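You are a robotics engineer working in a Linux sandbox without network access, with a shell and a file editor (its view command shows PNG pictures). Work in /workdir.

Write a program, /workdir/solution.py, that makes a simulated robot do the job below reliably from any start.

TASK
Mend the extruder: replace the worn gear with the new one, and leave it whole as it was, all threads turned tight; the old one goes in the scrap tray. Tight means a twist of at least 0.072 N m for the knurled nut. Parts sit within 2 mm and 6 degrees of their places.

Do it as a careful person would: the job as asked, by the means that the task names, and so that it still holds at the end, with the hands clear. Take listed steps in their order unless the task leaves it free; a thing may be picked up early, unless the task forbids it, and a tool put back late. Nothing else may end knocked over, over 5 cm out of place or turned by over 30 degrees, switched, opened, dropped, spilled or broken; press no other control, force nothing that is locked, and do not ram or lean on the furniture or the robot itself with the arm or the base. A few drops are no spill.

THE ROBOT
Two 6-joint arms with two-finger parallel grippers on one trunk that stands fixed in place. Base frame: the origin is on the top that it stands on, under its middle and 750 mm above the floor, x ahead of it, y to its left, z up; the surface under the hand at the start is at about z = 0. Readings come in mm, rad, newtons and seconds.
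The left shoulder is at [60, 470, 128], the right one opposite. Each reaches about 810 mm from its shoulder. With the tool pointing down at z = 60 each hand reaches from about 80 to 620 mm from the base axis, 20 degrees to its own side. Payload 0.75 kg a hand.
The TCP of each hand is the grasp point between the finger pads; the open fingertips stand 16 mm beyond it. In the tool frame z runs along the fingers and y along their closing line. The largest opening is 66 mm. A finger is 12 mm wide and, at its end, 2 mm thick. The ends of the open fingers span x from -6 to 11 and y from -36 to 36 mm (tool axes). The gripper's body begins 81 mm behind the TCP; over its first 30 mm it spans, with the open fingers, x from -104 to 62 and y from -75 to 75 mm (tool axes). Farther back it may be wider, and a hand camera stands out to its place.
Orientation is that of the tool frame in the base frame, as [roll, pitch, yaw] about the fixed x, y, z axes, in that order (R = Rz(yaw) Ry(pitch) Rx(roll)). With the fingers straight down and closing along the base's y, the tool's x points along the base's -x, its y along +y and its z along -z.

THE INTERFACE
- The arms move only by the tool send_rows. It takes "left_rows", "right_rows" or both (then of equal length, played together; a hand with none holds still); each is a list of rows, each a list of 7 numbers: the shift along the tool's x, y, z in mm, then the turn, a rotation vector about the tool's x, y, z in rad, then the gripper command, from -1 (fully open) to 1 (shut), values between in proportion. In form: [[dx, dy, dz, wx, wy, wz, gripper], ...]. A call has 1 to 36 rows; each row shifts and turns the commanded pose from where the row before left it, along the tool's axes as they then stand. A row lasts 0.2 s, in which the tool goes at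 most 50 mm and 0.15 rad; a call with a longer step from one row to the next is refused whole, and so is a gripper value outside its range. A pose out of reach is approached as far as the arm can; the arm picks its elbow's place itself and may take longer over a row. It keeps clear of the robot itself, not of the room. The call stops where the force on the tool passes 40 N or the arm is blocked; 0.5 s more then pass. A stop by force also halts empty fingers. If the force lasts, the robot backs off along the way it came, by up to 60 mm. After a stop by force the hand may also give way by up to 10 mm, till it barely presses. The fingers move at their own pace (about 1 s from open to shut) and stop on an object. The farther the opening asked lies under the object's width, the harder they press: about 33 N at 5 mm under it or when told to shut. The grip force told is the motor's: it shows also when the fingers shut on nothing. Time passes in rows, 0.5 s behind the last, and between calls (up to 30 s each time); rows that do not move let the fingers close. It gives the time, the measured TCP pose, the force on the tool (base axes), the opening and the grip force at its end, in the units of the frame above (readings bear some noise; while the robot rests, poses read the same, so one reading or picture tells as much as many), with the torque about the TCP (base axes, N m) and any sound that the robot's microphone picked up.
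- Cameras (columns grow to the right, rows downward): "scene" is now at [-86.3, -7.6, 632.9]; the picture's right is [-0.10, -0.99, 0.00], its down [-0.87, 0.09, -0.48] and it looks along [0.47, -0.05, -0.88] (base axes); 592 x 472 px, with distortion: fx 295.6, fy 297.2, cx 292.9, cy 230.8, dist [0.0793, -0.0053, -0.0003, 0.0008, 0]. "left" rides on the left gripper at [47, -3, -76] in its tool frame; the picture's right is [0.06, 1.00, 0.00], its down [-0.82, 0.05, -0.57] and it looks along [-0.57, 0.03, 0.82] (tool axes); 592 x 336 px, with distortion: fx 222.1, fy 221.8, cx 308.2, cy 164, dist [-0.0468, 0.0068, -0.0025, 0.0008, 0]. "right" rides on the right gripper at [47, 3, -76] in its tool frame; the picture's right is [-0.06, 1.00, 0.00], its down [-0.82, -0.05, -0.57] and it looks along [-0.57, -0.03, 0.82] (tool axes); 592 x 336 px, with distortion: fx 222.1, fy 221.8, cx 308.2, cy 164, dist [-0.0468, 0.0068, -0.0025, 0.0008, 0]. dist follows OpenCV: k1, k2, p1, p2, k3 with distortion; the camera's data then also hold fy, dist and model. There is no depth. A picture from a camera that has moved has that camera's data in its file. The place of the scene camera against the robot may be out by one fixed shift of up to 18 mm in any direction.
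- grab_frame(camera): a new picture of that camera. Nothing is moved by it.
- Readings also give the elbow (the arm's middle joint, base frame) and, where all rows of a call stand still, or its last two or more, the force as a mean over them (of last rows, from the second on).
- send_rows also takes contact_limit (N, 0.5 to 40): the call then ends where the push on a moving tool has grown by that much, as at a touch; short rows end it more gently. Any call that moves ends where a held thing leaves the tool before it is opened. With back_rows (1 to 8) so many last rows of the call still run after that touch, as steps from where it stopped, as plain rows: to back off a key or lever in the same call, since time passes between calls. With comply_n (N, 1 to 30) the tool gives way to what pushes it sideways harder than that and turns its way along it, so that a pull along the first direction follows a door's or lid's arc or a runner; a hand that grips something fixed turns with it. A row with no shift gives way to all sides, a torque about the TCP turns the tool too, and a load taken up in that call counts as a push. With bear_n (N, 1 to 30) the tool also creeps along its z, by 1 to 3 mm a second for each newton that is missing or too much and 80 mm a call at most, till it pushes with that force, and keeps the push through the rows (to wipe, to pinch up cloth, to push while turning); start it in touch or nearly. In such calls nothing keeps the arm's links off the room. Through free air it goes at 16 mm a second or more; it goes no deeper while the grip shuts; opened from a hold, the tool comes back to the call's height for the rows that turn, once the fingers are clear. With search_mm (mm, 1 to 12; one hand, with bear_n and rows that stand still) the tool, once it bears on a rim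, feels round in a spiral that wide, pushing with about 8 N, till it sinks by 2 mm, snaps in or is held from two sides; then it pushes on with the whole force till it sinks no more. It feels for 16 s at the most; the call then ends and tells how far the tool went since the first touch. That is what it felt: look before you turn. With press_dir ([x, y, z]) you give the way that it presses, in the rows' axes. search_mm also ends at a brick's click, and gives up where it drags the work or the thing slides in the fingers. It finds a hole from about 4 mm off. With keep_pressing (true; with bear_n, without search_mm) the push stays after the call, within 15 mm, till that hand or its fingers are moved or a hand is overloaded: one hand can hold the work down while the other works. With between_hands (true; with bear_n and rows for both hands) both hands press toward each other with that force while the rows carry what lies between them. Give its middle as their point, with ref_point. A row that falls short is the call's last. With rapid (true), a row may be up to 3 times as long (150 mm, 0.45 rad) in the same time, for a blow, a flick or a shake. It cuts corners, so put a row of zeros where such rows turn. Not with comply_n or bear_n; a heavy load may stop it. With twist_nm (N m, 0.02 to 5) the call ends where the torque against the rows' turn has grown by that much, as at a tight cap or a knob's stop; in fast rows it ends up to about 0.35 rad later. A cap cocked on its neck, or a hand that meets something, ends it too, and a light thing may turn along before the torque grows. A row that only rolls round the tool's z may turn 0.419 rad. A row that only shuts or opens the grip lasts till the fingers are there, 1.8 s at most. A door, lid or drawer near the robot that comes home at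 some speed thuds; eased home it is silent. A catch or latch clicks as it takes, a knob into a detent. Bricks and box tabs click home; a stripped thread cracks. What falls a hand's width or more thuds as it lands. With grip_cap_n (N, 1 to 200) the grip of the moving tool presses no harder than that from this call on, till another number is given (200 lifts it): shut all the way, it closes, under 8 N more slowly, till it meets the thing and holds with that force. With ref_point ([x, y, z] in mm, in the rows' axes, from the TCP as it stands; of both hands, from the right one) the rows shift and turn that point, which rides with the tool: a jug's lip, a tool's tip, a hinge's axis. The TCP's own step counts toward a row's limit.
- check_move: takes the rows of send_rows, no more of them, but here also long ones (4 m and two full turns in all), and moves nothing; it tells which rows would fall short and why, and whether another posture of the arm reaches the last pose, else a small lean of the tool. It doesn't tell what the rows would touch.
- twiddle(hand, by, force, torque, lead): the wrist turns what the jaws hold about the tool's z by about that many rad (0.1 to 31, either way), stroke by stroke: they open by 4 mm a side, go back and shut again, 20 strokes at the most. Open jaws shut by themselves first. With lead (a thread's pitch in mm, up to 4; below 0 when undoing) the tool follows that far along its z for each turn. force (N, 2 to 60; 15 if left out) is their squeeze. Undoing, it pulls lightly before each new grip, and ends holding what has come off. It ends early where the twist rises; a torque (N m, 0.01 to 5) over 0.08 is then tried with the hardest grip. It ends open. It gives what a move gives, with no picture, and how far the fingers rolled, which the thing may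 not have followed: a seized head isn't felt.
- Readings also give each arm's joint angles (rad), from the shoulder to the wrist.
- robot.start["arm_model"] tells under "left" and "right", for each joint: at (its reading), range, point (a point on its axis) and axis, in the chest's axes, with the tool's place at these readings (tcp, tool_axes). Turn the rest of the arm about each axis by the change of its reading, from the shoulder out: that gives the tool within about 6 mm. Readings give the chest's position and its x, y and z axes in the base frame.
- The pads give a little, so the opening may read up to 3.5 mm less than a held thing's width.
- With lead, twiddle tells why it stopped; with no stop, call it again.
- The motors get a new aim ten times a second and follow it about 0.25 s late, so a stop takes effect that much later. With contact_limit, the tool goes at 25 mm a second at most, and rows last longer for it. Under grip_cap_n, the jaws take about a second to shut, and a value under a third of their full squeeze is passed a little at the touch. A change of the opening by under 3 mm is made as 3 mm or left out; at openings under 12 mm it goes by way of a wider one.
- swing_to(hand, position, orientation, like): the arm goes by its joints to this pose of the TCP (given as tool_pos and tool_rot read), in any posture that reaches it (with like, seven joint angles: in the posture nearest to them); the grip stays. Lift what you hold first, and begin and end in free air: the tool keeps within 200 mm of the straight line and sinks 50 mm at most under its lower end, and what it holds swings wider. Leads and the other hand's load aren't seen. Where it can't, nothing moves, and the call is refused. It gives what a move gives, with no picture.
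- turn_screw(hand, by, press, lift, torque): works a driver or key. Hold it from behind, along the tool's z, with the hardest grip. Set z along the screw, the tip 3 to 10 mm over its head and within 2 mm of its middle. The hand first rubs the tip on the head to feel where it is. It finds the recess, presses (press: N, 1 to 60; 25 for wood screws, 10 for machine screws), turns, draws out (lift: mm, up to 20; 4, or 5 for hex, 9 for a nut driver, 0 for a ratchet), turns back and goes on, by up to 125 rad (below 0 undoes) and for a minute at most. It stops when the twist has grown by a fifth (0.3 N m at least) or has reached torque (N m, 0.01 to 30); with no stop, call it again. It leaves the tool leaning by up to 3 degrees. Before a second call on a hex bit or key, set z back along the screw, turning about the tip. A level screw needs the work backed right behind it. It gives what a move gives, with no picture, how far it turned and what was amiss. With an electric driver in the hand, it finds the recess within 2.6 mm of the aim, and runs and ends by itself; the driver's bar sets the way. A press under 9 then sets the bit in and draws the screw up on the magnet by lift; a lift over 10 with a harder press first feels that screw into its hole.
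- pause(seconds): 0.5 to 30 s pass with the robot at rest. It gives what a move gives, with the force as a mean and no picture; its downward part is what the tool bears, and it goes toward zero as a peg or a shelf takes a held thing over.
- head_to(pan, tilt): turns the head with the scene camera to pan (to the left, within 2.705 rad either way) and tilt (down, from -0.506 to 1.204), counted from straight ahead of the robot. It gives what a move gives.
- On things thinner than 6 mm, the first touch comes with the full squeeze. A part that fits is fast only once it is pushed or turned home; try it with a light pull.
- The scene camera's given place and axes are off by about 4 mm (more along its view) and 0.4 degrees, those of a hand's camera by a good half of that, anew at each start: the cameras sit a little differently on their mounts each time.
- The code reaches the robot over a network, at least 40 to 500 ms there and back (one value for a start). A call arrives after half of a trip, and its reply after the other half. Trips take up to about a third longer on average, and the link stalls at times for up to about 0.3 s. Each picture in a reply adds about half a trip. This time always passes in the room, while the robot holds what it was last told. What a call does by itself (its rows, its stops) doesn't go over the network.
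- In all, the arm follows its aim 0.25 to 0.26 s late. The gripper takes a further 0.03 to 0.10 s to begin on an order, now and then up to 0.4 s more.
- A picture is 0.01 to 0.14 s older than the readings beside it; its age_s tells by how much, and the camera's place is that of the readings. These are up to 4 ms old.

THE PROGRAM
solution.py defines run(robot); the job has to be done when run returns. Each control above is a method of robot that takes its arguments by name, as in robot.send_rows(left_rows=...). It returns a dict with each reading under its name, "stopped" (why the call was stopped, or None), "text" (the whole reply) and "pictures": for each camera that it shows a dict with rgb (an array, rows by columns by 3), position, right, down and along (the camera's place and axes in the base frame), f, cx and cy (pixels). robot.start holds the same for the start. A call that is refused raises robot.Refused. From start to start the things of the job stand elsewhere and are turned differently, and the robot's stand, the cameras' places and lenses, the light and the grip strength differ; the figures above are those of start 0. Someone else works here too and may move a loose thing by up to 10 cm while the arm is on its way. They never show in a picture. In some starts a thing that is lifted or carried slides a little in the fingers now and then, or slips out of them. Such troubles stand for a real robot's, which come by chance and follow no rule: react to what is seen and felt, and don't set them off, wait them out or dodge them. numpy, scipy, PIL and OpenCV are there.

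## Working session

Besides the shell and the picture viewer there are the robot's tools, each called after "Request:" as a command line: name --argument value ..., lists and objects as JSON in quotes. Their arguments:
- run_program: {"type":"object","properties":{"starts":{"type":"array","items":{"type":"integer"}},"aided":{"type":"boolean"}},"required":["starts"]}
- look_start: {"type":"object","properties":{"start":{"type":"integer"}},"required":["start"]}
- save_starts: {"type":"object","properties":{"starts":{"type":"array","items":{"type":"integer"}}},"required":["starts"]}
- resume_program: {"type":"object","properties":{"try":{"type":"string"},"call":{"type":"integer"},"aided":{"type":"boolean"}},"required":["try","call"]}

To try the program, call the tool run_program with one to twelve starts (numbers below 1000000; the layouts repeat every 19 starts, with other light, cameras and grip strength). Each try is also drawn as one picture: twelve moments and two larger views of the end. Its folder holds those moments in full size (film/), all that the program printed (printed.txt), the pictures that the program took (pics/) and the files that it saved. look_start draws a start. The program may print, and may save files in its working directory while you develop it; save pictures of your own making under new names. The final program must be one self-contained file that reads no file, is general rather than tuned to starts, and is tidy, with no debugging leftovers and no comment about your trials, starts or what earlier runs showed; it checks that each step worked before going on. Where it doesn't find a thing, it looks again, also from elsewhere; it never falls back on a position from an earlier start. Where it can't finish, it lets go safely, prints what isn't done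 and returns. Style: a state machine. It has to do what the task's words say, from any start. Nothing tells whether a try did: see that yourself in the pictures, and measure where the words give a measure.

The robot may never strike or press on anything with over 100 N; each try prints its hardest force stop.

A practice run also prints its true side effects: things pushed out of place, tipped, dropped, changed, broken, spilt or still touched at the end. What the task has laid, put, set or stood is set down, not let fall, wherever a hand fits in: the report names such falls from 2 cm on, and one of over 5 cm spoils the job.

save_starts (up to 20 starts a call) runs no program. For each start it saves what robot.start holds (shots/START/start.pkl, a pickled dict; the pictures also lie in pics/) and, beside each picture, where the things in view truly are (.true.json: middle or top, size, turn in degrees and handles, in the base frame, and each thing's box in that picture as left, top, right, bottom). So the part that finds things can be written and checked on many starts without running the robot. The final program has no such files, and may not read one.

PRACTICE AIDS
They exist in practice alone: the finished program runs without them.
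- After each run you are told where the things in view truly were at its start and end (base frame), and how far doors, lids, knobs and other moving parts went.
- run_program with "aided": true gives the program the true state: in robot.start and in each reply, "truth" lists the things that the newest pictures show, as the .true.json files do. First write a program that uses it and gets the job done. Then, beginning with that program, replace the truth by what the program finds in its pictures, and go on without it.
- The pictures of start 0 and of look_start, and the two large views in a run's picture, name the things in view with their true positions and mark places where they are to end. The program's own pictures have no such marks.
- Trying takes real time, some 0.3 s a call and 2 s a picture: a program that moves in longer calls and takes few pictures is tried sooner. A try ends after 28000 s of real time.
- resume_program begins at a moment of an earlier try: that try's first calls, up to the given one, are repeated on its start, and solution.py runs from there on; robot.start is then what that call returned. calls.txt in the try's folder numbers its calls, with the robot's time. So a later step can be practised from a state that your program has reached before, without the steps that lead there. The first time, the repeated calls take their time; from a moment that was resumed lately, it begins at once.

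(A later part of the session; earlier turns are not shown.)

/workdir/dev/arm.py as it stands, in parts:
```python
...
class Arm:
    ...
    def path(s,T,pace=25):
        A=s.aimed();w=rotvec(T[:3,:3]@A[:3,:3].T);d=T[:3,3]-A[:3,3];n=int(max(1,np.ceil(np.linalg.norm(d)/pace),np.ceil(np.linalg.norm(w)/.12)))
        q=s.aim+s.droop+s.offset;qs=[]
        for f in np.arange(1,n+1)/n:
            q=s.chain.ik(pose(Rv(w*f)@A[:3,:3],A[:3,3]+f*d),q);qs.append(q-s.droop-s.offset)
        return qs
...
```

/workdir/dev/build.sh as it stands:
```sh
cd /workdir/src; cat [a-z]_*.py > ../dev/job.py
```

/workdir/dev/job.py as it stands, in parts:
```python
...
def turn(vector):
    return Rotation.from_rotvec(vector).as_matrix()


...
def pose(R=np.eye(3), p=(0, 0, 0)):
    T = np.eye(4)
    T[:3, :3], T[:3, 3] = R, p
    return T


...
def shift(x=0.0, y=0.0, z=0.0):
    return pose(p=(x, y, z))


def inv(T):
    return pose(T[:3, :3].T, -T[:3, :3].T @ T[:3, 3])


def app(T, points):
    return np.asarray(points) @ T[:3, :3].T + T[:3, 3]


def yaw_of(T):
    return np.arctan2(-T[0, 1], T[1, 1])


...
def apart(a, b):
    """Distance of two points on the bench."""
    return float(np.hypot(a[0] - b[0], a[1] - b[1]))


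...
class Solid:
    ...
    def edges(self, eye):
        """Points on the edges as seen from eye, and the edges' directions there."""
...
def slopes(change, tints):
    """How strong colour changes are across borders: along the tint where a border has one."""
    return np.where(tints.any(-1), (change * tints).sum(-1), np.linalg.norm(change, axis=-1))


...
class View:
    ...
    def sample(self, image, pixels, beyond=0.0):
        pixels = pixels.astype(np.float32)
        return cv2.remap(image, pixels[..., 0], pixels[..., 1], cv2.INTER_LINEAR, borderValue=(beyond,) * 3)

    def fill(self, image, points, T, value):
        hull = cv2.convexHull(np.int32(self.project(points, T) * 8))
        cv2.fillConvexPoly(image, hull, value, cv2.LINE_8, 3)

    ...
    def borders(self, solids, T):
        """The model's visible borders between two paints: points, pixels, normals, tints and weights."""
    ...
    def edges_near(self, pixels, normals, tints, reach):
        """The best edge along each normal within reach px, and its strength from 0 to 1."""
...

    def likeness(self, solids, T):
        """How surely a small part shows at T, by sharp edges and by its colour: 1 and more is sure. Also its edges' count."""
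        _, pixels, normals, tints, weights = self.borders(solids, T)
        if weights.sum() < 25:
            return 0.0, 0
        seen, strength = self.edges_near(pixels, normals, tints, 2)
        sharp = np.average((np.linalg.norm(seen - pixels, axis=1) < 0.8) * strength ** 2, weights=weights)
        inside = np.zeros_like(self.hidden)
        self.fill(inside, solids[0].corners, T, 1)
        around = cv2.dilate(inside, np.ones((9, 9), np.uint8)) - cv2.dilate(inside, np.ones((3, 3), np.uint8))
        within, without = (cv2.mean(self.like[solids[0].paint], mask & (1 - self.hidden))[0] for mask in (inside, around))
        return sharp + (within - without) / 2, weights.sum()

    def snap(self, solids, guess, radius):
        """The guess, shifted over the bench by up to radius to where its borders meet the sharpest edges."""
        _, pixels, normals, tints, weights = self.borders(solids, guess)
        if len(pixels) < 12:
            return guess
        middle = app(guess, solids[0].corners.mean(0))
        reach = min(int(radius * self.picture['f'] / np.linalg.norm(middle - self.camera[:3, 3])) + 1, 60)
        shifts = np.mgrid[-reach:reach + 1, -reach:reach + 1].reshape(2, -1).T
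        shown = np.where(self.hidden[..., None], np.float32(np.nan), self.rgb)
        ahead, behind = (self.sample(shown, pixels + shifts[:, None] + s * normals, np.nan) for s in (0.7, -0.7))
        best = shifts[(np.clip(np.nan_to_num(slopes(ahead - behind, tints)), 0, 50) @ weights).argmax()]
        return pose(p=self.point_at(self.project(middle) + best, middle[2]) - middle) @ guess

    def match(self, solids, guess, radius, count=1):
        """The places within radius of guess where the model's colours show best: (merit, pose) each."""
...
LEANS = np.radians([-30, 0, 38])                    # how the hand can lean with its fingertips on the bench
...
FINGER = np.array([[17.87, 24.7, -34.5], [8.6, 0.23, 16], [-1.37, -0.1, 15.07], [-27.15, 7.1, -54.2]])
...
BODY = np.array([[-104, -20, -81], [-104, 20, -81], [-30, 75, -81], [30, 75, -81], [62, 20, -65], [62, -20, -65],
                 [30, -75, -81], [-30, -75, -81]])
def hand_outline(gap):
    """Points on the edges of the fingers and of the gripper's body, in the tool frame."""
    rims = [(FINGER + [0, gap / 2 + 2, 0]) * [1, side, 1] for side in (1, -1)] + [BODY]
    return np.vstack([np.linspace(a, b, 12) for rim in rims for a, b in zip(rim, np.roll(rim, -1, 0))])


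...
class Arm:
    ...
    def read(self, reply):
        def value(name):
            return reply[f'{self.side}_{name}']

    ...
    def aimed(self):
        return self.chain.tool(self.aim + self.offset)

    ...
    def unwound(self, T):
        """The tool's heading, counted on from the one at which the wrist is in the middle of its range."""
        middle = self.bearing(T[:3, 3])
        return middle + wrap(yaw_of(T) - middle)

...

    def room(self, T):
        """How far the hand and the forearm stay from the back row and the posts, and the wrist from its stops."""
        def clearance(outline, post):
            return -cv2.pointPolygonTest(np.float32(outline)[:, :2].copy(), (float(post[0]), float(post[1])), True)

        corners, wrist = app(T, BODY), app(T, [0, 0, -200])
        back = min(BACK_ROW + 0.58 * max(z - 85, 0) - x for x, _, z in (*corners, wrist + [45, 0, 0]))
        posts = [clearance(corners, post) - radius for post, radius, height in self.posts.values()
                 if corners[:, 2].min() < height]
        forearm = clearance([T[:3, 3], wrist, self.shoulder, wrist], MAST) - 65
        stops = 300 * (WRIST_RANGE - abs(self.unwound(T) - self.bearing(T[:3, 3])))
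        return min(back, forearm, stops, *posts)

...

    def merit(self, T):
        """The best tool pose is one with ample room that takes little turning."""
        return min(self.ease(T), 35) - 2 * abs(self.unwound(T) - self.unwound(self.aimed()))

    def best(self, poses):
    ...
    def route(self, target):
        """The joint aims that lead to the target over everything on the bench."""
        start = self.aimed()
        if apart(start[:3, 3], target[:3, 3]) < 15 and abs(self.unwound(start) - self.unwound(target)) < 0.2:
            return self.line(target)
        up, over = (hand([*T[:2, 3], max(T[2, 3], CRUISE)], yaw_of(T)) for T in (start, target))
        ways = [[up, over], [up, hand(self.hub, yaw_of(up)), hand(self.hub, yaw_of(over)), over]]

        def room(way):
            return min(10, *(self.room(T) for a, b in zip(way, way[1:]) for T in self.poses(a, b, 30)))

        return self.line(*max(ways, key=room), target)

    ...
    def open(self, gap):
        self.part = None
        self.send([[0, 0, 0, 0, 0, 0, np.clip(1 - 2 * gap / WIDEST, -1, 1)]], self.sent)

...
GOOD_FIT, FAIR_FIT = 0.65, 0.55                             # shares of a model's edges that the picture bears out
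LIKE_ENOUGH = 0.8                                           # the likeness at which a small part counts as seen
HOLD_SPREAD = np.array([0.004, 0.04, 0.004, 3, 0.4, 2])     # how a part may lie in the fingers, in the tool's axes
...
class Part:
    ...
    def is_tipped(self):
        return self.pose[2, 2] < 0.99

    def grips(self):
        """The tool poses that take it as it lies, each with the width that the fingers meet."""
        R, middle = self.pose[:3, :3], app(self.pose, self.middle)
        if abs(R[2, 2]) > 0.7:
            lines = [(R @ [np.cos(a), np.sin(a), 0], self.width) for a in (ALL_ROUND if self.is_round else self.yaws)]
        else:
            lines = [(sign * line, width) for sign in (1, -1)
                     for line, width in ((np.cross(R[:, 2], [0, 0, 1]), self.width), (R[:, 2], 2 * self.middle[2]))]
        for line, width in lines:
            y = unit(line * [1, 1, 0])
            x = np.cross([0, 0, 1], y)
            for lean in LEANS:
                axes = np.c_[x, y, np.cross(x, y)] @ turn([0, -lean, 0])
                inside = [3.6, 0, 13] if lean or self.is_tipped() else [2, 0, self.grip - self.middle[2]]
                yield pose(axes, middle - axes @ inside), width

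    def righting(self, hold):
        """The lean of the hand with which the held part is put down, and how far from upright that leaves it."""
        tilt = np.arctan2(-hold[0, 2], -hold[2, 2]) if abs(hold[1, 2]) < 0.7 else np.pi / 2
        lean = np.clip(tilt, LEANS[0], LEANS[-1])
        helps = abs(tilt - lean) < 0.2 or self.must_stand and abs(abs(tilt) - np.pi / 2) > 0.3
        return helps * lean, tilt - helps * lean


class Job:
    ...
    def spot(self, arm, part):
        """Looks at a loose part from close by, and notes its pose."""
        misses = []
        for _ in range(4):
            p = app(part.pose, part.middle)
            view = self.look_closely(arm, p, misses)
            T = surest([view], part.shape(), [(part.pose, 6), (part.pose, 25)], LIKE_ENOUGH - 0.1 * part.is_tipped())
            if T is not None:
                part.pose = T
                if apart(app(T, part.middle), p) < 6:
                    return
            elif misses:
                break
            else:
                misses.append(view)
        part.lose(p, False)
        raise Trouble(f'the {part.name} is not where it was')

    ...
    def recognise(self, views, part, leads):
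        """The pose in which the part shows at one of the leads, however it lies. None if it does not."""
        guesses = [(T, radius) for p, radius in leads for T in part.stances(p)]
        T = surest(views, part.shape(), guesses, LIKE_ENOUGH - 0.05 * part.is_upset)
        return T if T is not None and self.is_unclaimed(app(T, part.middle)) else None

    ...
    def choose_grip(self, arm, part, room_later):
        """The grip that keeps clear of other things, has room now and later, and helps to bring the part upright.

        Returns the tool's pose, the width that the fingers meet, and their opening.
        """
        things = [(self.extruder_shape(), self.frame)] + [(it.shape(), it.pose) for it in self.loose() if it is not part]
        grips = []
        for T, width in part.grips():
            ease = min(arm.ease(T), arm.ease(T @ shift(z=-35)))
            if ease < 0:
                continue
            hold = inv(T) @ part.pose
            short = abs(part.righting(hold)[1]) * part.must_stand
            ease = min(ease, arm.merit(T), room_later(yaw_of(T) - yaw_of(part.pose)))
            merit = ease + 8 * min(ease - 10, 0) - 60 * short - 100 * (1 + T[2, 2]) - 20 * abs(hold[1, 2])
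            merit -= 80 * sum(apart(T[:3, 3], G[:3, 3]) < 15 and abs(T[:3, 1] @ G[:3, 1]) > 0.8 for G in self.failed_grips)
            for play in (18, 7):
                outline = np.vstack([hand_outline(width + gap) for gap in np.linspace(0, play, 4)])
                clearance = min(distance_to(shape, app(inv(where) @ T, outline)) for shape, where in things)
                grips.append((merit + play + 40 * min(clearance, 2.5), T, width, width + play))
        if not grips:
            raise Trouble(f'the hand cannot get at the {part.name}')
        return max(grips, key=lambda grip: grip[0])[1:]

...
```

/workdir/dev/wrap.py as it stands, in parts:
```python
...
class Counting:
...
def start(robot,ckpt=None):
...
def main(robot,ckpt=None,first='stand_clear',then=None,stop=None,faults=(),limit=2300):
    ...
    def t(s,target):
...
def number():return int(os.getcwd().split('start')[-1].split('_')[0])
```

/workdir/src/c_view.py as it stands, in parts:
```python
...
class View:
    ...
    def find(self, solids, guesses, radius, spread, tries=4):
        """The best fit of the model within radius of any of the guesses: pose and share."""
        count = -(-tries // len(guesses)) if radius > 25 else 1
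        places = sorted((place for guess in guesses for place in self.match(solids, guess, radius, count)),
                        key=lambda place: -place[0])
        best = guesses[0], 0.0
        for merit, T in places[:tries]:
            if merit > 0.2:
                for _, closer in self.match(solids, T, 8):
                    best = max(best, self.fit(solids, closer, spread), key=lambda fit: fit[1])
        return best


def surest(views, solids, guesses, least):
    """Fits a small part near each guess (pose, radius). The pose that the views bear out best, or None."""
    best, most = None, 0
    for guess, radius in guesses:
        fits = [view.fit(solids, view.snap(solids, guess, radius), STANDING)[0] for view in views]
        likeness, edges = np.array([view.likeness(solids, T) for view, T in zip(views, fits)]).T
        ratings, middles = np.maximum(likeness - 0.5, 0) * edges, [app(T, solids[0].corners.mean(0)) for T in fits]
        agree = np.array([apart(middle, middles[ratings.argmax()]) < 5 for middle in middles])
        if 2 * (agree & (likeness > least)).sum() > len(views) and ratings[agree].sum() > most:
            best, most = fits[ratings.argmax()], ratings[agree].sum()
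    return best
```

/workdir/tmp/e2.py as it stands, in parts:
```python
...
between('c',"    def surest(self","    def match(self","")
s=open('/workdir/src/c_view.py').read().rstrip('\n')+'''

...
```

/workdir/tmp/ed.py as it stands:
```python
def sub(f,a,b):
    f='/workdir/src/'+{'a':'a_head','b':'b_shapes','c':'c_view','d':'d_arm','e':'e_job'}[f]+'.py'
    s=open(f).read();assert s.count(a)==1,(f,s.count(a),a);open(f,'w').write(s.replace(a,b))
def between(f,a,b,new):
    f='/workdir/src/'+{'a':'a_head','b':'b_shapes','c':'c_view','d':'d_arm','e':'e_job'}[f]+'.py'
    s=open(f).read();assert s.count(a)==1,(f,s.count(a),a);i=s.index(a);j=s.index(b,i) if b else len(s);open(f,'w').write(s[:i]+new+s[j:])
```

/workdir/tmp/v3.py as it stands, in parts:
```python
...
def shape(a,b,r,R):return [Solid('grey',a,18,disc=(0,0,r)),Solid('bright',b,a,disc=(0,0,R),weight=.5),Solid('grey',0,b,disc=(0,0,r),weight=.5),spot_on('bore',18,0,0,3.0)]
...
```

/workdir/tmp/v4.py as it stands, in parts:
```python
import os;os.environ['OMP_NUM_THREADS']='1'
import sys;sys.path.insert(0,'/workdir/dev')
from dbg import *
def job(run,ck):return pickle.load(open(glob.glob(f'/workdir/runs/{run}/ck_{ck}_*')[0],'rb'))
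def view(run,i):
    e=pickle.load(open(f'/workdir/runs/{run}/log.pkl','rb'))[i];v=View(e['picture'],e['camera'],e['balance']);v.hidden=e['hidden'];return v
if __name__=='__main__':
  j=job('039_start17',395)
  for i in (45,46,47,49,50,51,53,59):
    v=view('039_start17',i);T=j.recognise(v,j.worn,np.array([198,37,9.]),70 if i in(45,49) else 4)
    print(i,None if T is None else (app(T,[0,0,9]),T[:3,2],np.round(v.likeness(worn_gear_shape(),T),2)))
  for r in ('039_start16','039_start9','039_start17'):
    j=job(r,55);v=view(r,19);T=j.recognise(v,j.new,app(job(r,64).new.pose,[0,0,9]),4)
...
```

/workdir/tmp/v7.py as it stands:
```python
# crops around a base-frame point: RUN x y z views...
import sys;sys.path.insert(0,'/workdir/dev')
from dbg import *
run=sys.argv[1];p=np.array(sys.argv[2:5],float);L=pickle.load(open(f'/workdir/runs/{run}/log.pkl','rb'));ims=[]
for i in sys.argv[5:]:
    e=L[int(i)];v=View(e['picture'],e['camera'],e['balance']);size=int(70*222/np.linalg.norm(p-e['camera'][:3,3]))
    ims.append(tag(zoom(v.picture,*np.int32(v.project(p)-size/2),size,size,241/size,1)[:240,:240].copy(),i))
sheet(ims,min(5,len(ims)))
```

```bash
cd /workdir/tmp; cat > e4.py <<'E'
from ed import *
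between('c',"    def likeness(self","    def snap(","""    def likeness(self, solids, T):
        \"\"\"How surely a small part shows at T (1 and more is sure), and the count of its edges.

        A bright colour speaks for a part. A dull one may be a shadow's, so its edges have to be crisp.
        \"\"\"
        _, pixels, normals, tints, weights = self.borders(solids, T)
        if weights.sum() < 25:
            return 0.0, 0
        seen, strength = self.edges_near(pixels, normals, tints, 2)
        is_near = np.linalg.norm(seen - pixels, axis=1) < 0.8
        inside = np.zeros_like(self.hidden)
        self.fill(inside, solids[0].corners, T, 1)
        around = cv2.dilate(inside, np.ones((9, 9), np.uint8)) - cv2.dilate(inside, np.ones((3, 3), np.uint8))
        paint = solids[0].paint
        within, without = (cv2.mean(self.like[paint], mask & (1 - self.hidden))[0] for mask in (inside, around))
        if paint in ('red', 'brass'):
            return np.average(is_near * strength ** 2, weights=weights) + (within - without) / 2, weights.sum()
        narrow, wide = (self.steps(self.rgb, seen[None], s * normals, tints)[0] for s in (0.7, 3.5))
        is_crisp = is_near & (narrow > np.maximum(8, 0.42 * wide))
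        return 0.2 + np.average(is_crisp, weights=weights) + (within - without) / 4, weights.sum()

    def steps(self, image, pixels, across, tints):
        \"\"\"How strongly the colour changes from one side of each pixel to the other; 0 where that is not seen.\"\"\"
        ahead, behind = (self.sample(image, pixels + sign * across, np.nan) for sign in (1, -1))
        return np.nan_to_num(slopes(ahead - behind, tints))

""")
sub('c',"""        ahead, behind = (self.sample(shown, pixels + shifts[:, None] + s * normals, np.nan) for s in (0.7, -0.7))
        best = shifts[(np.clip(np.nan_to_num(slopes(ahead - behind, tints)), 0, 50) @ weights).argmax()]
""","""        steps = self.steps(shown, pixels + shifts[:, None], 0.7 * normals, tints)
        best = shifts[(np.clip(steps, 0, 50) @ weights).argmax()]
""")
sub('e',"LIKE_ENOUGH - 0.05 * part.is_upset","LIKE_ENOUGH")
sub('e',"LIKE_ENOUGH - 0.1 * part.is_tipped()","LIKE_ENOUGH - 0.08")
sub('e',"""            for lean in LEANS:
                axes = np.c_[x, y, np.cross(x, y)] @ turn([0, -lean, 0])
                inside = [3.6, 0, 13] if lean or self.is_tipped() else [2, 0, self.grip - self.middle[2]]
                yield pose(axes, middle - axes @ inside), width
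""","""            for lean, aside in [(lean, 0) for lean in LEANS] + [(0, -6), (0, 6)] * self.is_tipped():
                axes = np.c_[x, y, np.cross(x, y)] @ turn([0, -lean, 0])
                inside = [3.6 + aside, 0, 13] if lean or self.is_tipped() else [2, 0, self.grip - self.middle[2]]
                yield pose(axes, middle - axes @ inside), width
""")
sub('e',"        return self.pose[2, 2] < 0.99","        return bool(self.pose[2, 2] < 0.99)")
between('e',"            ease = min(arm.ease(T), arm.ease(T @ shift(z=-35)))","            for play in","""            ease = arm.room(T, snug=True) if T[2, 2] < -0.99 else min(arm.ease(T), arm.ease(T @ shift(z=-35)))
            if ease < 0:
                continue
            hold, ease = inv(T) @ part.pose, min(ease, 35, room_later(yaw_of(T) - yaw_of(part.pose)))
            merit = ease + 8 * min(ease - 10, 0) - 2 * arm.winding(T) - 60 * part.must_stand * abs(part.righting(hold)[1])
            merit -= 100 * (1 + T[2, 2]) + 20 * abs(hold[1, 2]) + 3 * abs(app(hold, part.middle)[0] - 3)
            merit -= 80 * sum(apart(T[:3, 3], G[:3, 3]) < 15 and abs(T[:3, 1] @ G[:3, 1]) > 0.8 for G in self.failed_grips)
""")
sub('d',"""    def merit(self, T):
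        \"\"\"The best tool pose is one with ample room that takes little turning.\"\"\"
        return min(self.ease(T), 35) - 2 * abs(self.unwound(T) - self.unwound(self.aimed()))
""","""    def winding(self, T):
        return abs(self.unwound(T) - self.unwound(self.aimed()))

    def merit(self, T):
        \"\"\"The best tool pose is one with ample room that takes little turning.\"\"\"
        return min(self.ease(T), 35) - 2 * self.winding(T)
""")
sub('d',"""    def room(self, T):
        \"\"\"How far the hand and the forearm stay from the back row and the posts, and the wrist from its stops.\"\"\"
""","""    def room(self, T, snug=False):
        \"\"\"How far the hand and the forearm stay from the back row and the posts, and the wrist from its stops.

        A snug pose may come close to the extruder; the caller checks that against its true shape.
        \"\"\"
""")
sub('d',"""        posts = [clearance(corners, post) - radius for post, radius, height in self.posts.values()
                 if corners[:, 2].min() < height]
""","""        posts = [clearance(corners, post) - radius for name, (post, radius, height) in self.posts.items()
                 if corners[:, 2].min() < height and not (snug and name == 'extruder')]
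""")
sub('d',"""    \"\"\"Points on the edges of the fingers and of the gripper's body, in the tool frame.\"\"\"
    rims = [(FINGER + [0, gap / 2 + 2, 0]) * [1, side, 1] for side in (1, -1)] + [BODY]
""","""    \"\"\"Points on the edges of the fingers and all over the gripper's body, with a margin, in the tool frame.\"\"\"
    rims = [(FINGER + [0, gap / 2 + 2, 0]) * [1, side, 1] for side in (1, -1)]
    rims += [BODY * [size, size, 1] + [0, 0, 3] for size in (1.05, 0.85, 0.65)]
""")
sub('d',"""        if apart(start[:3, 3], target[:3, 3]) < 15 and abs(self.unwound(start) - self.unwound(target)) < 0.2:""",
"""        if apart(start[:3, 3], target[:3, 3]) < 15 and self.winding(target) < 0.2:""")
E
python3 e4.py; cd ..; sh dev/build.sh; cd tmp; python3 v13.py; python3 evset.py
```

```text
040_start41 [91, 92, 94] (array([172.81, -96.52,   7.89]), array([-0.45,  0.89,  0.  ])) 1.2
040_start41 [95, 102, 103] (array([173.19, -96.25,   7.98]), array([-0.47,  0.88,  0.  ])) 1.2
040_start41 [107, 108, 114] (array([174.12, -96.82,   6.79]), array([-0.49,  0.87,  0.  ])) 1.1
040_start42 [48, 49, 50] (array([  29.92, -216.51,   62.45]), array([-0.98, -0.2 ,  0.  ])) 1.9
040_start42 [57, 58, 59] None 1.8
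040_start48 [56, 57, 76] None 0.9
040_start42 worn gear [  29.42 -216.8    62.14] [-0.98 -0.21  0.  ] grip z [ 0.  0. -1.] y [ 0.21 -0.98  0.  ] 18 36 ease 99 (np.float64(0.0), np.float64(1.5707268580163045)) clear 4.076619326471397 0.1
040_start41 knurled nut [200.78 -70.39   6.03] [0.38 0.93 0.  ] grip z [ 0.  0. -1.] y [-0.93  0.38  0.  ] 18 36 ease 26 (np.float64(0.0), np.float64(1.5706269271860682)) clear 32.11251122235895 0.1
040_start44 knurled nut [   5.43 -246.1     4.98] [ 0.95  0.32 -0.  ] grip z [ 0.  0. -1.] y [ 0.32 -0.95  0.  ] 18 36 ease 28 (np.float64(-0.0), np.float64(-1.5712010402455245)) clear 42.97440906985433 0.1
040_start43 new gear [ 167.23 -181.08    7.88] [ 0.67  0.75 -0.  ] grip z [ 0.  0. -1.] y [0.67 0.75 0.  ] 18.0 36.0 ease -77 (np.float64(0.0), np.float64(1.5707963267948966)) clear 2.8539933129392887 0.1multiprocessing.pool.RemoteTraceback: 
"""
Traceback (most recent call last):
  File "/workdir/tmp/evset.py", line 17, in one
    T=j.recognise(v,part,leads)
  File "/workdir/dev/job.py", line 1262, in recognise
    T = surest(views, part.shape(), guesses, LIKE_ENOUGH)
  File "/workdir/dev/job.py", line 492, in surest
    fits = [view.fit(solids, view.snap(solids, guess, radius), STANDING)[0] for view in views]
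                                                                                        ^^^^^
TypeError: 'View' object is not iterable
"""

The above exception was the direct cause of the following exception:

Traceback (most recent call last):
  File "/workdir/tmp/evset.py", line 25, in <module>
    R=Pool(2).map(one,range(len(S)));pickle.dump([r[:3] for r in R],open('/workdir/tmp/res.pkl','wb'));pickle.dump([r[3] for r in R],open('/workdir/tmp/resT.pkl','wb'))
TypeError: 'View' object is not iterable
```

```bash
cd /workdir/tmp; cat > e5.py <<'E'
from ed import *
between('c',"        ratings, middles = np.maximum","    return best\n\n","""        middles, surplus = [app(T, solids[0].corners.mean(0)) for T in fits], np.maximum(likeness - 0.6, 0)
        first = (surplus * edges).argmax()
        surplus *= [apart(middle, middles[first]) < 5 for middle in middles]
        if 0.6 + surplus.mean() > least and surplus @ edges > most:
            best, most = fits[first], surplus @ edges
""") if 0 else None
s=open('/workdir/src/c_view.py').read();i=s.index("        ratings, middles = np.maximum")
open('/workdir/src/c_view.py','w').write(s[:i]+"""        middles, surplus = [app(T, solids[0].corners.mean(0)) for T in fits], np.maximum(likeness - 0.6, 0)
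        first = (surplus * edges).argmax()
        surplus *= [apart(middle, middles[first]) < 5 for middle in middles]
        if 0.6 + surplus.mean() > least and surplus @ edges > most:
            best, most = fits[first], surplus @ edges
    return best

""")
sub('e',"""            merit -= 100 * (1 + T[2, 2]) + 20""","""            merit += 0.6 * np.clip(arm.room(T), -25, 25)
            merit -= 100 * (1 + T[2, 2]) + 20""")
E
python3 e5.py; cd ..; sh dev/build.sh; cd tmp; sed -i 's/j.recognise(v,part,leads)/j.recognise([v],part,leads)/' evset.py; python3 v13.py | head -6; python3 evset.py
```

```text
040_start41 [91, 92, 94] (array([172.81, -96.52,   7.89]), array([-0.45,  0.89,  0.  ])) 1.2
040_start41 [95, 102, 103] (array([173.19, -96.25,   7.98]), array([-0.47,  0.88,  0.  ])) 1.2
040_start41 [107, 108, 114] (array([174.12, -96.82,   6.79]), array([-0.49,  0.87,  0.  ])) 1.2
040_start42 [48, 49, 50] (array([  29.92, -216.51,   62.45]), array([-0.98, -0.2 ,  0.  ])) 1.8
040_start42 [57, 58, 59] (array([  30.63, -219.96,   62.96]), array([-0.98, -0.22,  0.  ])) 1.9
040_start48 [56, 57, 76] None 0.9
(0, 0) {'ok': 36, 'bad': 2, 'other': 1, 'none': 1} {'ok': 37, 'bad': 1, 'none': 2} [1.01 1.22 1.31] 1.5
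(0, 1) {'ok': 29, 'other': 1} {'ok': 28, 'none': 2} [0.81 0.86 1.04] 2.0
(2, 0) {'ok': 39, 'none': 1} {'ok': 39, 'none': 1} [0.98 1.04 1.13] 3.2
(3, 0) {'ok': 33, 'other': 1, 'none': 1} {'ok': 35} [0.93 1.16 1.28] 3.9
(3, 1) {'ok': 15, 'other': 14, 'none': 11} {'ok': 30, 'none': 10} [0.81 0.82 0.98] 2.8
(4, 0) {'ok': 38, 'bad': 2} {'ok': 38, 'bad': 2} [0.9  1.   1.24] 2.0
(4, 1) {'ok': 33, 'none': 3, 'bad': 4} {'ok': 31, 'none': 3, 'bad': 6} [0.82 0.87 1.07] 2.3
```

```bash
cd /workdir; cat > solution.py <<'E'
import sys,os;sys.path.insert(0,'/workdir/dev')
import wrap as W
D,F='drop','fool'
FAULTS={50:[(D,2,1,0,0),(D,4,1,.4,50)],
51:[(D,0,1,.7,60),(D,2,2,1,0)],
52:[(D,3,1,0,0),(D,1,2,1,0)],
53:[(D,4,1,1,0),(D,0,2,.8,0)],
54:[(D,1,1,.25,0),(D,3,2,.5,0)],
55:[(D,2,1,.4,0),(D,4,1,.85,0)],
56:[(D,0,1,.4,0),(D,2,2,.7,0)],
57:[(D,3,1,.3,0),(D,0,2,.5,50)],
58:[(D,4,1,.6,30),(D,1,2,.9,0)]}
def run(robot): W.main(robot,faults=FAULTS.get(W.number(),()))
E
cat > tmp/smoke.py <<'E'
from v4 import *
import job as J,inspect,ast,builtins
src=open('/workdir/dev/job.py').read();tree=ast.parse(src)
names={n.id for n in ast.walk(tree) if isinstance(n,ast.Name) and isinstance(n.ctx,ast.Load)}
defined={n.id for n in ast.walk(tree) if isinstance(n,ast.Name) and isinstance(n.ctx,ast.Store)}|{a.arg for n in ast.walk(tree) if isinstance(n,ast.arguments) for a in n.args+n.kwonlyargs+[x for x in(n.vararg,n.kwarg) if x]}|set(dir(J))|set(dir(builtins))|{n.name for n in ast.walk(tree) if isinstance(n,(ast.FunctionDef,ast.ExceptHandler))}
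print('undefined',names-defined)
attrs={n.attr for n in ast.walk(tree) if isinstance(n,ast.Attribute) and isinstance(n.ctx,ast.Load) and isinstance(n.value,ast.Name) and n.value.id in('self','arm','part','view','nut','gear','cover')}
have={n.attr for n in ast.walk(tree) if isinstance(n,ast.Attribute) and isinstance(n.ctx,ast.Store)}|{n.name for n in ast.walk(tree) if isinstance(n,ast.FunctionDef)}
print('attrs',attrs-have)
used={n.attr for n in ast.walk(tree) if isinstance(n,ast.Attribute) and isinstance(n.ctx,ast.Load)}|names
print('unused',(have|{t.id for n in tree.body if isinstance(n,ast.Assign) for x in n.targets for t in ast.walk(x) if isinstance(t,ast.Name)})-used)
print('long lines',[i+1 for i,l in enumerate(src.split('\n')) if len(l)>120])
E
cd tmp; python3 smoke.py
```

```text
undefined set()
attrs set()
unused {'__init__', 'moment', 'run'}
long lines [695, 696, 873, 1040, 1142, 1168, 1228, 1289, 1318, 1325, 1328, 1529]
```

```bash
cd /workdir && cat solution.py && wc -l src/*.py dev/*.py
```

```text
import sys,os;sys.path.insert(0,'/workdir/dev')
import wrap as W
D,F='drop','fool'
FAULTS={50:[(D,2,1,0,0),(D,4,1,.4,50)],
51:[(D,0,1,.7,60),(D,2,2,1,0)],
52:[(D,3,1,0,0),(D,1,2,1,0)],
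53:[(D,4,1,1,0),(D,0,2,.8,0)],
54:[(D,1,1,.25,0),(D,3,2,.5,0)],
55:[(D,2,1,.4,0),(D,4,1,.85,0)],
56:[(D,0,1,.4,0),(D,2,2,.7,0)],
57:[(D,3,1,.3,0),(D,0,2,.5,50)],
58:[(D,4,1,.6,30),(D,1,2,.9,0)]}
def run(robot): W.main(robot,faults=FAULTS.get(W.number(),()))
    88 src/a_head.py
   130 src/b_shapes.py
   282 src/c_view.py
   431 src/d_arm.py
   972 src/e_job.py
   115 dev/arm.py
    36 dev/ba0.py
    18 dev/ba1.py
    24 dev/cal1.py
    28 dev/dbg.py
    41 dev/fing.py
    44 dev/fit0.py
    23 dev/fit1.py
    22 dev/geo.py
  1903 dev/job.py
    18 dev/kin.py
    29 dev/model.py
   103 dev/p_hold.py
    15 dev/p_nut.py
    23 dev/p_pull.py
    31 dev/probe_base.py
    11 dev/show.py
   164 dev/trk.py
    24 dev/vis.py
   110 dev/wrap.py
  4685 total
```

```bash
cd /workdir && cat src/a_head.py src/b_shapes.py
```

```text
"""Mends the extruder: the worn gear is swapped for the new one and goes in the scrap tray.

The job is a state machine (class Job). Each state looks, acts, checks the outcome and names
the next state. Things are found by fitting small solid models to the edges in a picture.
Lengths are in mm, angles in rad, and a pose is a 4 x 4 matrix in the base frame.
"""
from collections import Counter
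from contextlib import suppress

import cv2
import numpy as np
from scipy.optimize import least_squares
from scipy.spatial.transform import Rotation


class Trouble(Exception):
    """A step did not work out; the state that it belongs to may be tried again."""


class Slipped(Trouble):
    """The part has left the fingers."""


# ---------------------------------------------------------------- poses

def turn(vector):
    return Rotation.from_rotvec(vector).as_matrix()


def rotvec(R):
    return Rotation.from_matrix(R).as_rotvec()


def pose(R=np.eye(3), p=(0, 0, 0)):
    T = np.eye(4)
    T[:3, :3], T[:3, 3] = R, p
    return T


def upright(p, yaw=0.0):
    return pose(turn([0, 0, yaw]), p)


def shift(x=0.0, y=0.0, z=0.0):
    return pose(p=(x, y, z))


def inv(T):
    return pose(T[:3, :3].T, -T[:3, :3].T @ T[:3, 3])


def app(T, points):
    return np.asarray(points) @ T[:3, :3].T + T[:3, 3]


def yaw_of(T):
    return np.arctan2(-T[0, 1], T[1, 1])


def wrap(angle):
    return (angle + np.pi) % (2 * np.pi) - np.pi


def unit(vectors):
    return vectors / np.maximum(np.linalg.norm(vectors, axis=-1, keepdims=True), 1e-9)


def apart(a, b):
    """Distance of two points on the bench."""
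    return float(np.hypot(a[0] - b[0], a[1] - b[1]))


def nudged(T, x, centre):
    """T turned by x[:3] about its own point centre, and shifted by x[3:] along its own axes."""
    R = turn(x[:3])
    return T @ pose(R, x[3:] + centre - R @ centre)


def robust_fit(residuals, x, weights, spread, reach):
    """Gauss-Newton steps on six pose numbers; spread is their prior, reach the search range in px."""
    for _ in range(3):
        r = residuals(x)
        J = np.array([(residuals(x + d) - r) / d.sum() for d in np.diag([1e-4] * 3 + [1e-2] * 3)]).T
        w = weights / (1 + (5 * r / reach) ** 2) / (reach / 3) ** 2
        x = x - np.linalg.solve(J.T @ (w[:, None] * J) + np.diag(spread ** -2.0), J.T @ (w * r) + x / spread ** 2)
    return x


# ---------------------------------------------------------------- shapes

class Solid:
    """An upright convex prism or cylinder. Paint 'any' hides things, but gives no edges itself."""

    def __init__(self, paint, z0, z1, outline=None, disc=None, wall=None, weight=1.0):
        self.paint, self.wall, self.weight = paint, wall or paint, weight
        self.z0, self.z1, self.disc = z0, z1, disc
        if disc is not None:
            a = np.arange(20) * np.pi / 10
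            outline = np.array(disc[:2]) + 1.006 * disc[2] * np.c_[np.cos(a), np.sin(a)]
        self.outline = np.array(outline, float)
        along = unit(np.roll(self.outline, -1, 0) - self.outline)
        out = np.c_[along[:, 1], -along[:, 0]]
        walls = np.c_[out, np.zeros(len(out)), -(out * self.outline).sum(1)]
        self.planes = np.vstack([walls, [0, 0, 1, -z1], [0, 0, -1, z0]])
        self.corners = np.vstack([np.c_[self.outline, np.full(len(out), z)] for z in (z0, z1)])

    def edges(self, eye):
        """Points on the edges as seen from eye, and the edges' directions there."""
        points, directions, lines = [], [], []
        if self.disc is None:
            uprights = self.outline
            for a, b in zip(self.outline, np.roll(self.outline, -1, 0)):
                lines += [(np.r_[a, z], np.r_[b, z]) for z in (self.z0, self.z1)]
        else:
            middle, radius = np.array(self.disc[:2], float), self.disc[2]
            a = np.linspace(0, 2 * np.pi, int(10 + 3 * radius), endpoint=False)
            for z in (self.z0, self.z1):
                points.append(np.c_[middle + radius * np.c_[np.cos(a), np.sin(a)], z + 0 * a])
                directions.append(np.c_[-np.sin(a), np.cos(a), 0 * a])
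            d = eye[:2] - middle
            a = np.arctan2(d[1], d[0]) + np.array([1, -1]) * np.arccos(radius / max(np.hypot(*d), radius))
            uprights = middle + radius * np.c_[np.cos(a), np.sin(a)]
        lines += [(np.r_[u, self.z0], np.r_[u, self.z1]) for u in uprights]
        for a, b in lines:
            n = max(1, int(np.linalg.norm(b - a) / 2.2))
            points.append(np.linspace(a, b, n + 2)[1:-1])
            directions.append(np.tile(unit(b - a), (n, 1)))
        return np.vstack(points), np.vstack(directions)


def box(x0, x1, y0, y1, cut=0.0):
    if not cut:
        return [[x0, y0], [x1, y0], [x1, y1], [x0, y1]]
    return [[x0 + cut, y0], [x1 - cut, y0], [x1, y0 + cut], [x1, y1 - cut],
            [x1 - cut, y1], [x0 + cut, y1], [x0, y1 - cut], [x0, y0 + cut]]


def square(half, cut):
    return box(-half, half, -half, half, cut)


# The extruder's frame stands on the bench under the shaft, x along the foot's long side.
STUDS = (np.array([15.5, 15.5]), np.array([-15.5, -15.5]))
FOOT_TOP = 10.3
PLATE_TOP = 53.3
STUD_TIP = 91.0
SHAFT_TIP = 81.0
GEAR_SEAT = 54.0
COVER_SEAT = 73.2
NUT_SEAT = 82.2
THREAD_LENGTH = 4.5
THREAD_PITCH = 0.8
TRAY_FLOOR = 4.0


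def spot_on(paint, z, x, y, radius, weight=1.0):
    return Solid(paint, z - 0.1, z + 0.05, disc=(x, y, radius), weight=weight)


def nut_shape(x=0.0, y=0.0, z=0.0):
    return [Solid('dark', z, z + 14.3, disc=(x, y, 8.5)), spot_on('ring', z + 14.3, x, y, 4.3)]


def new_gear_shape(x=0.0, y=0.0, z=0.0):
    return [Solid('brass', z + 0.5, z + 18, disc=(x, y, 8.87), wall='sheen'),
            spot_on('hole', z + 18, x, y, 2.7), spot_on('hole', z + 0.55, x, y, 2.7)]


def worn_gear_shape(x=0.0, y=0.0, z=0.0):
    return [Solid('grey', z + 6, z + 18, disc=(x, y, 8.9)),
            Solid('bright', z + 2.5, z + 6, disc=(x, y, 9.3), weight=0.5),
            Solid('grey', z, z + 2.5, disc=(x, y, 8.9), weight=0.5),
            spot_on('bore', z + 18, x, y, 3.0), spot_on('bore', z + 0.05, x, y, 3.0)]


def cover_shape(x=0.0, y=0.0, z=0.0):
    plate = Solid('red', z + 0.3, z + 8.8, np.array(square(20.9, 2)) + [x, y])
    return [plate] + [spot_on('hole', z + 8.8, x + u, y + v, 2.7, 0.3) for u, v in ((0, 0), *STUDS)]


def body_shape():
    """The extruder without the parts that come off."""
    solids = [Solid('steel', 0, FOOT_TOP, box(-45, 45, -35, 35), wall='shade', weight=0.5),
              Solid('steel', FOOT_TOP, 18, square(26, 1.5), weight=0),
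              Solid('steel', 18, 50.5, square(21, 4), weight=0),
              Solid('red', 50.5, PLATE_TOP, square(20.9, 1.8)),
              Solid('red', 55.8, 61.5, box(-43.2, -5.8, 22, 28.1), weight=0.5),
              Solid('bright', 56, 61, disc=(-3, 17, 6.45), weight=0.5),
              Solid('any', PLATE_TOP, 62, box(-33, -15, 3, 13), weight=0),
              Solid('any', PLATE_TOP, SHAFT_TIP, disc=(0, 0, 3.2), weight=0)]
    for x, y in STUDS:
        solids += [Solid('red', PLATE_TOP, COVER_SEAT, disc=(x, y, 4.05)),
                   Solid('bright', COVER_SEAT, STUD_TIP - 1, disc=(x, y, 2.5), weight=0.5)]
    return solids


SCRAP_SHAPE = [Solid('red', 0, 20, box(-50, 50, -45, 45, 3))]


def first_hits(solids, eye, rays):
    """For the rays eye + t * ray: the face met first (2k: top of solid k, 2k + 1: its wall, -1: none), and t."""
    face, depth = np.full(len(rays), -1), np.full(len(rays), np.inf)
    for k, solid in enumerate(solids):
        slope = rays @ solid.planes[:, :3].T
        slope[np.abs(slope) < 1e-9] = 1e-9
        t = -(solid.planes[:, :3] @ eye + solid.planes[:, 3]) / slope
        entries = np.where(slope < 0, t, 0)
        enter, leave = entries.max(1), np.where(slope > 0, t, np.inf).min(1)
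        hit = (enter < leave) & (enter < depth)
        face[hit], depth[hit] = 2 * k + (entries[hit, -2] < enter[hit]), enter[hit]
    return face, depth


def distance_to(solids, points):
    """About how far the nearest of the points stays from the solids."""
    return min((points @ solid.planes[:, :3].T + solid.planes[:, 3]).max(1).min() for solid in solids)
```

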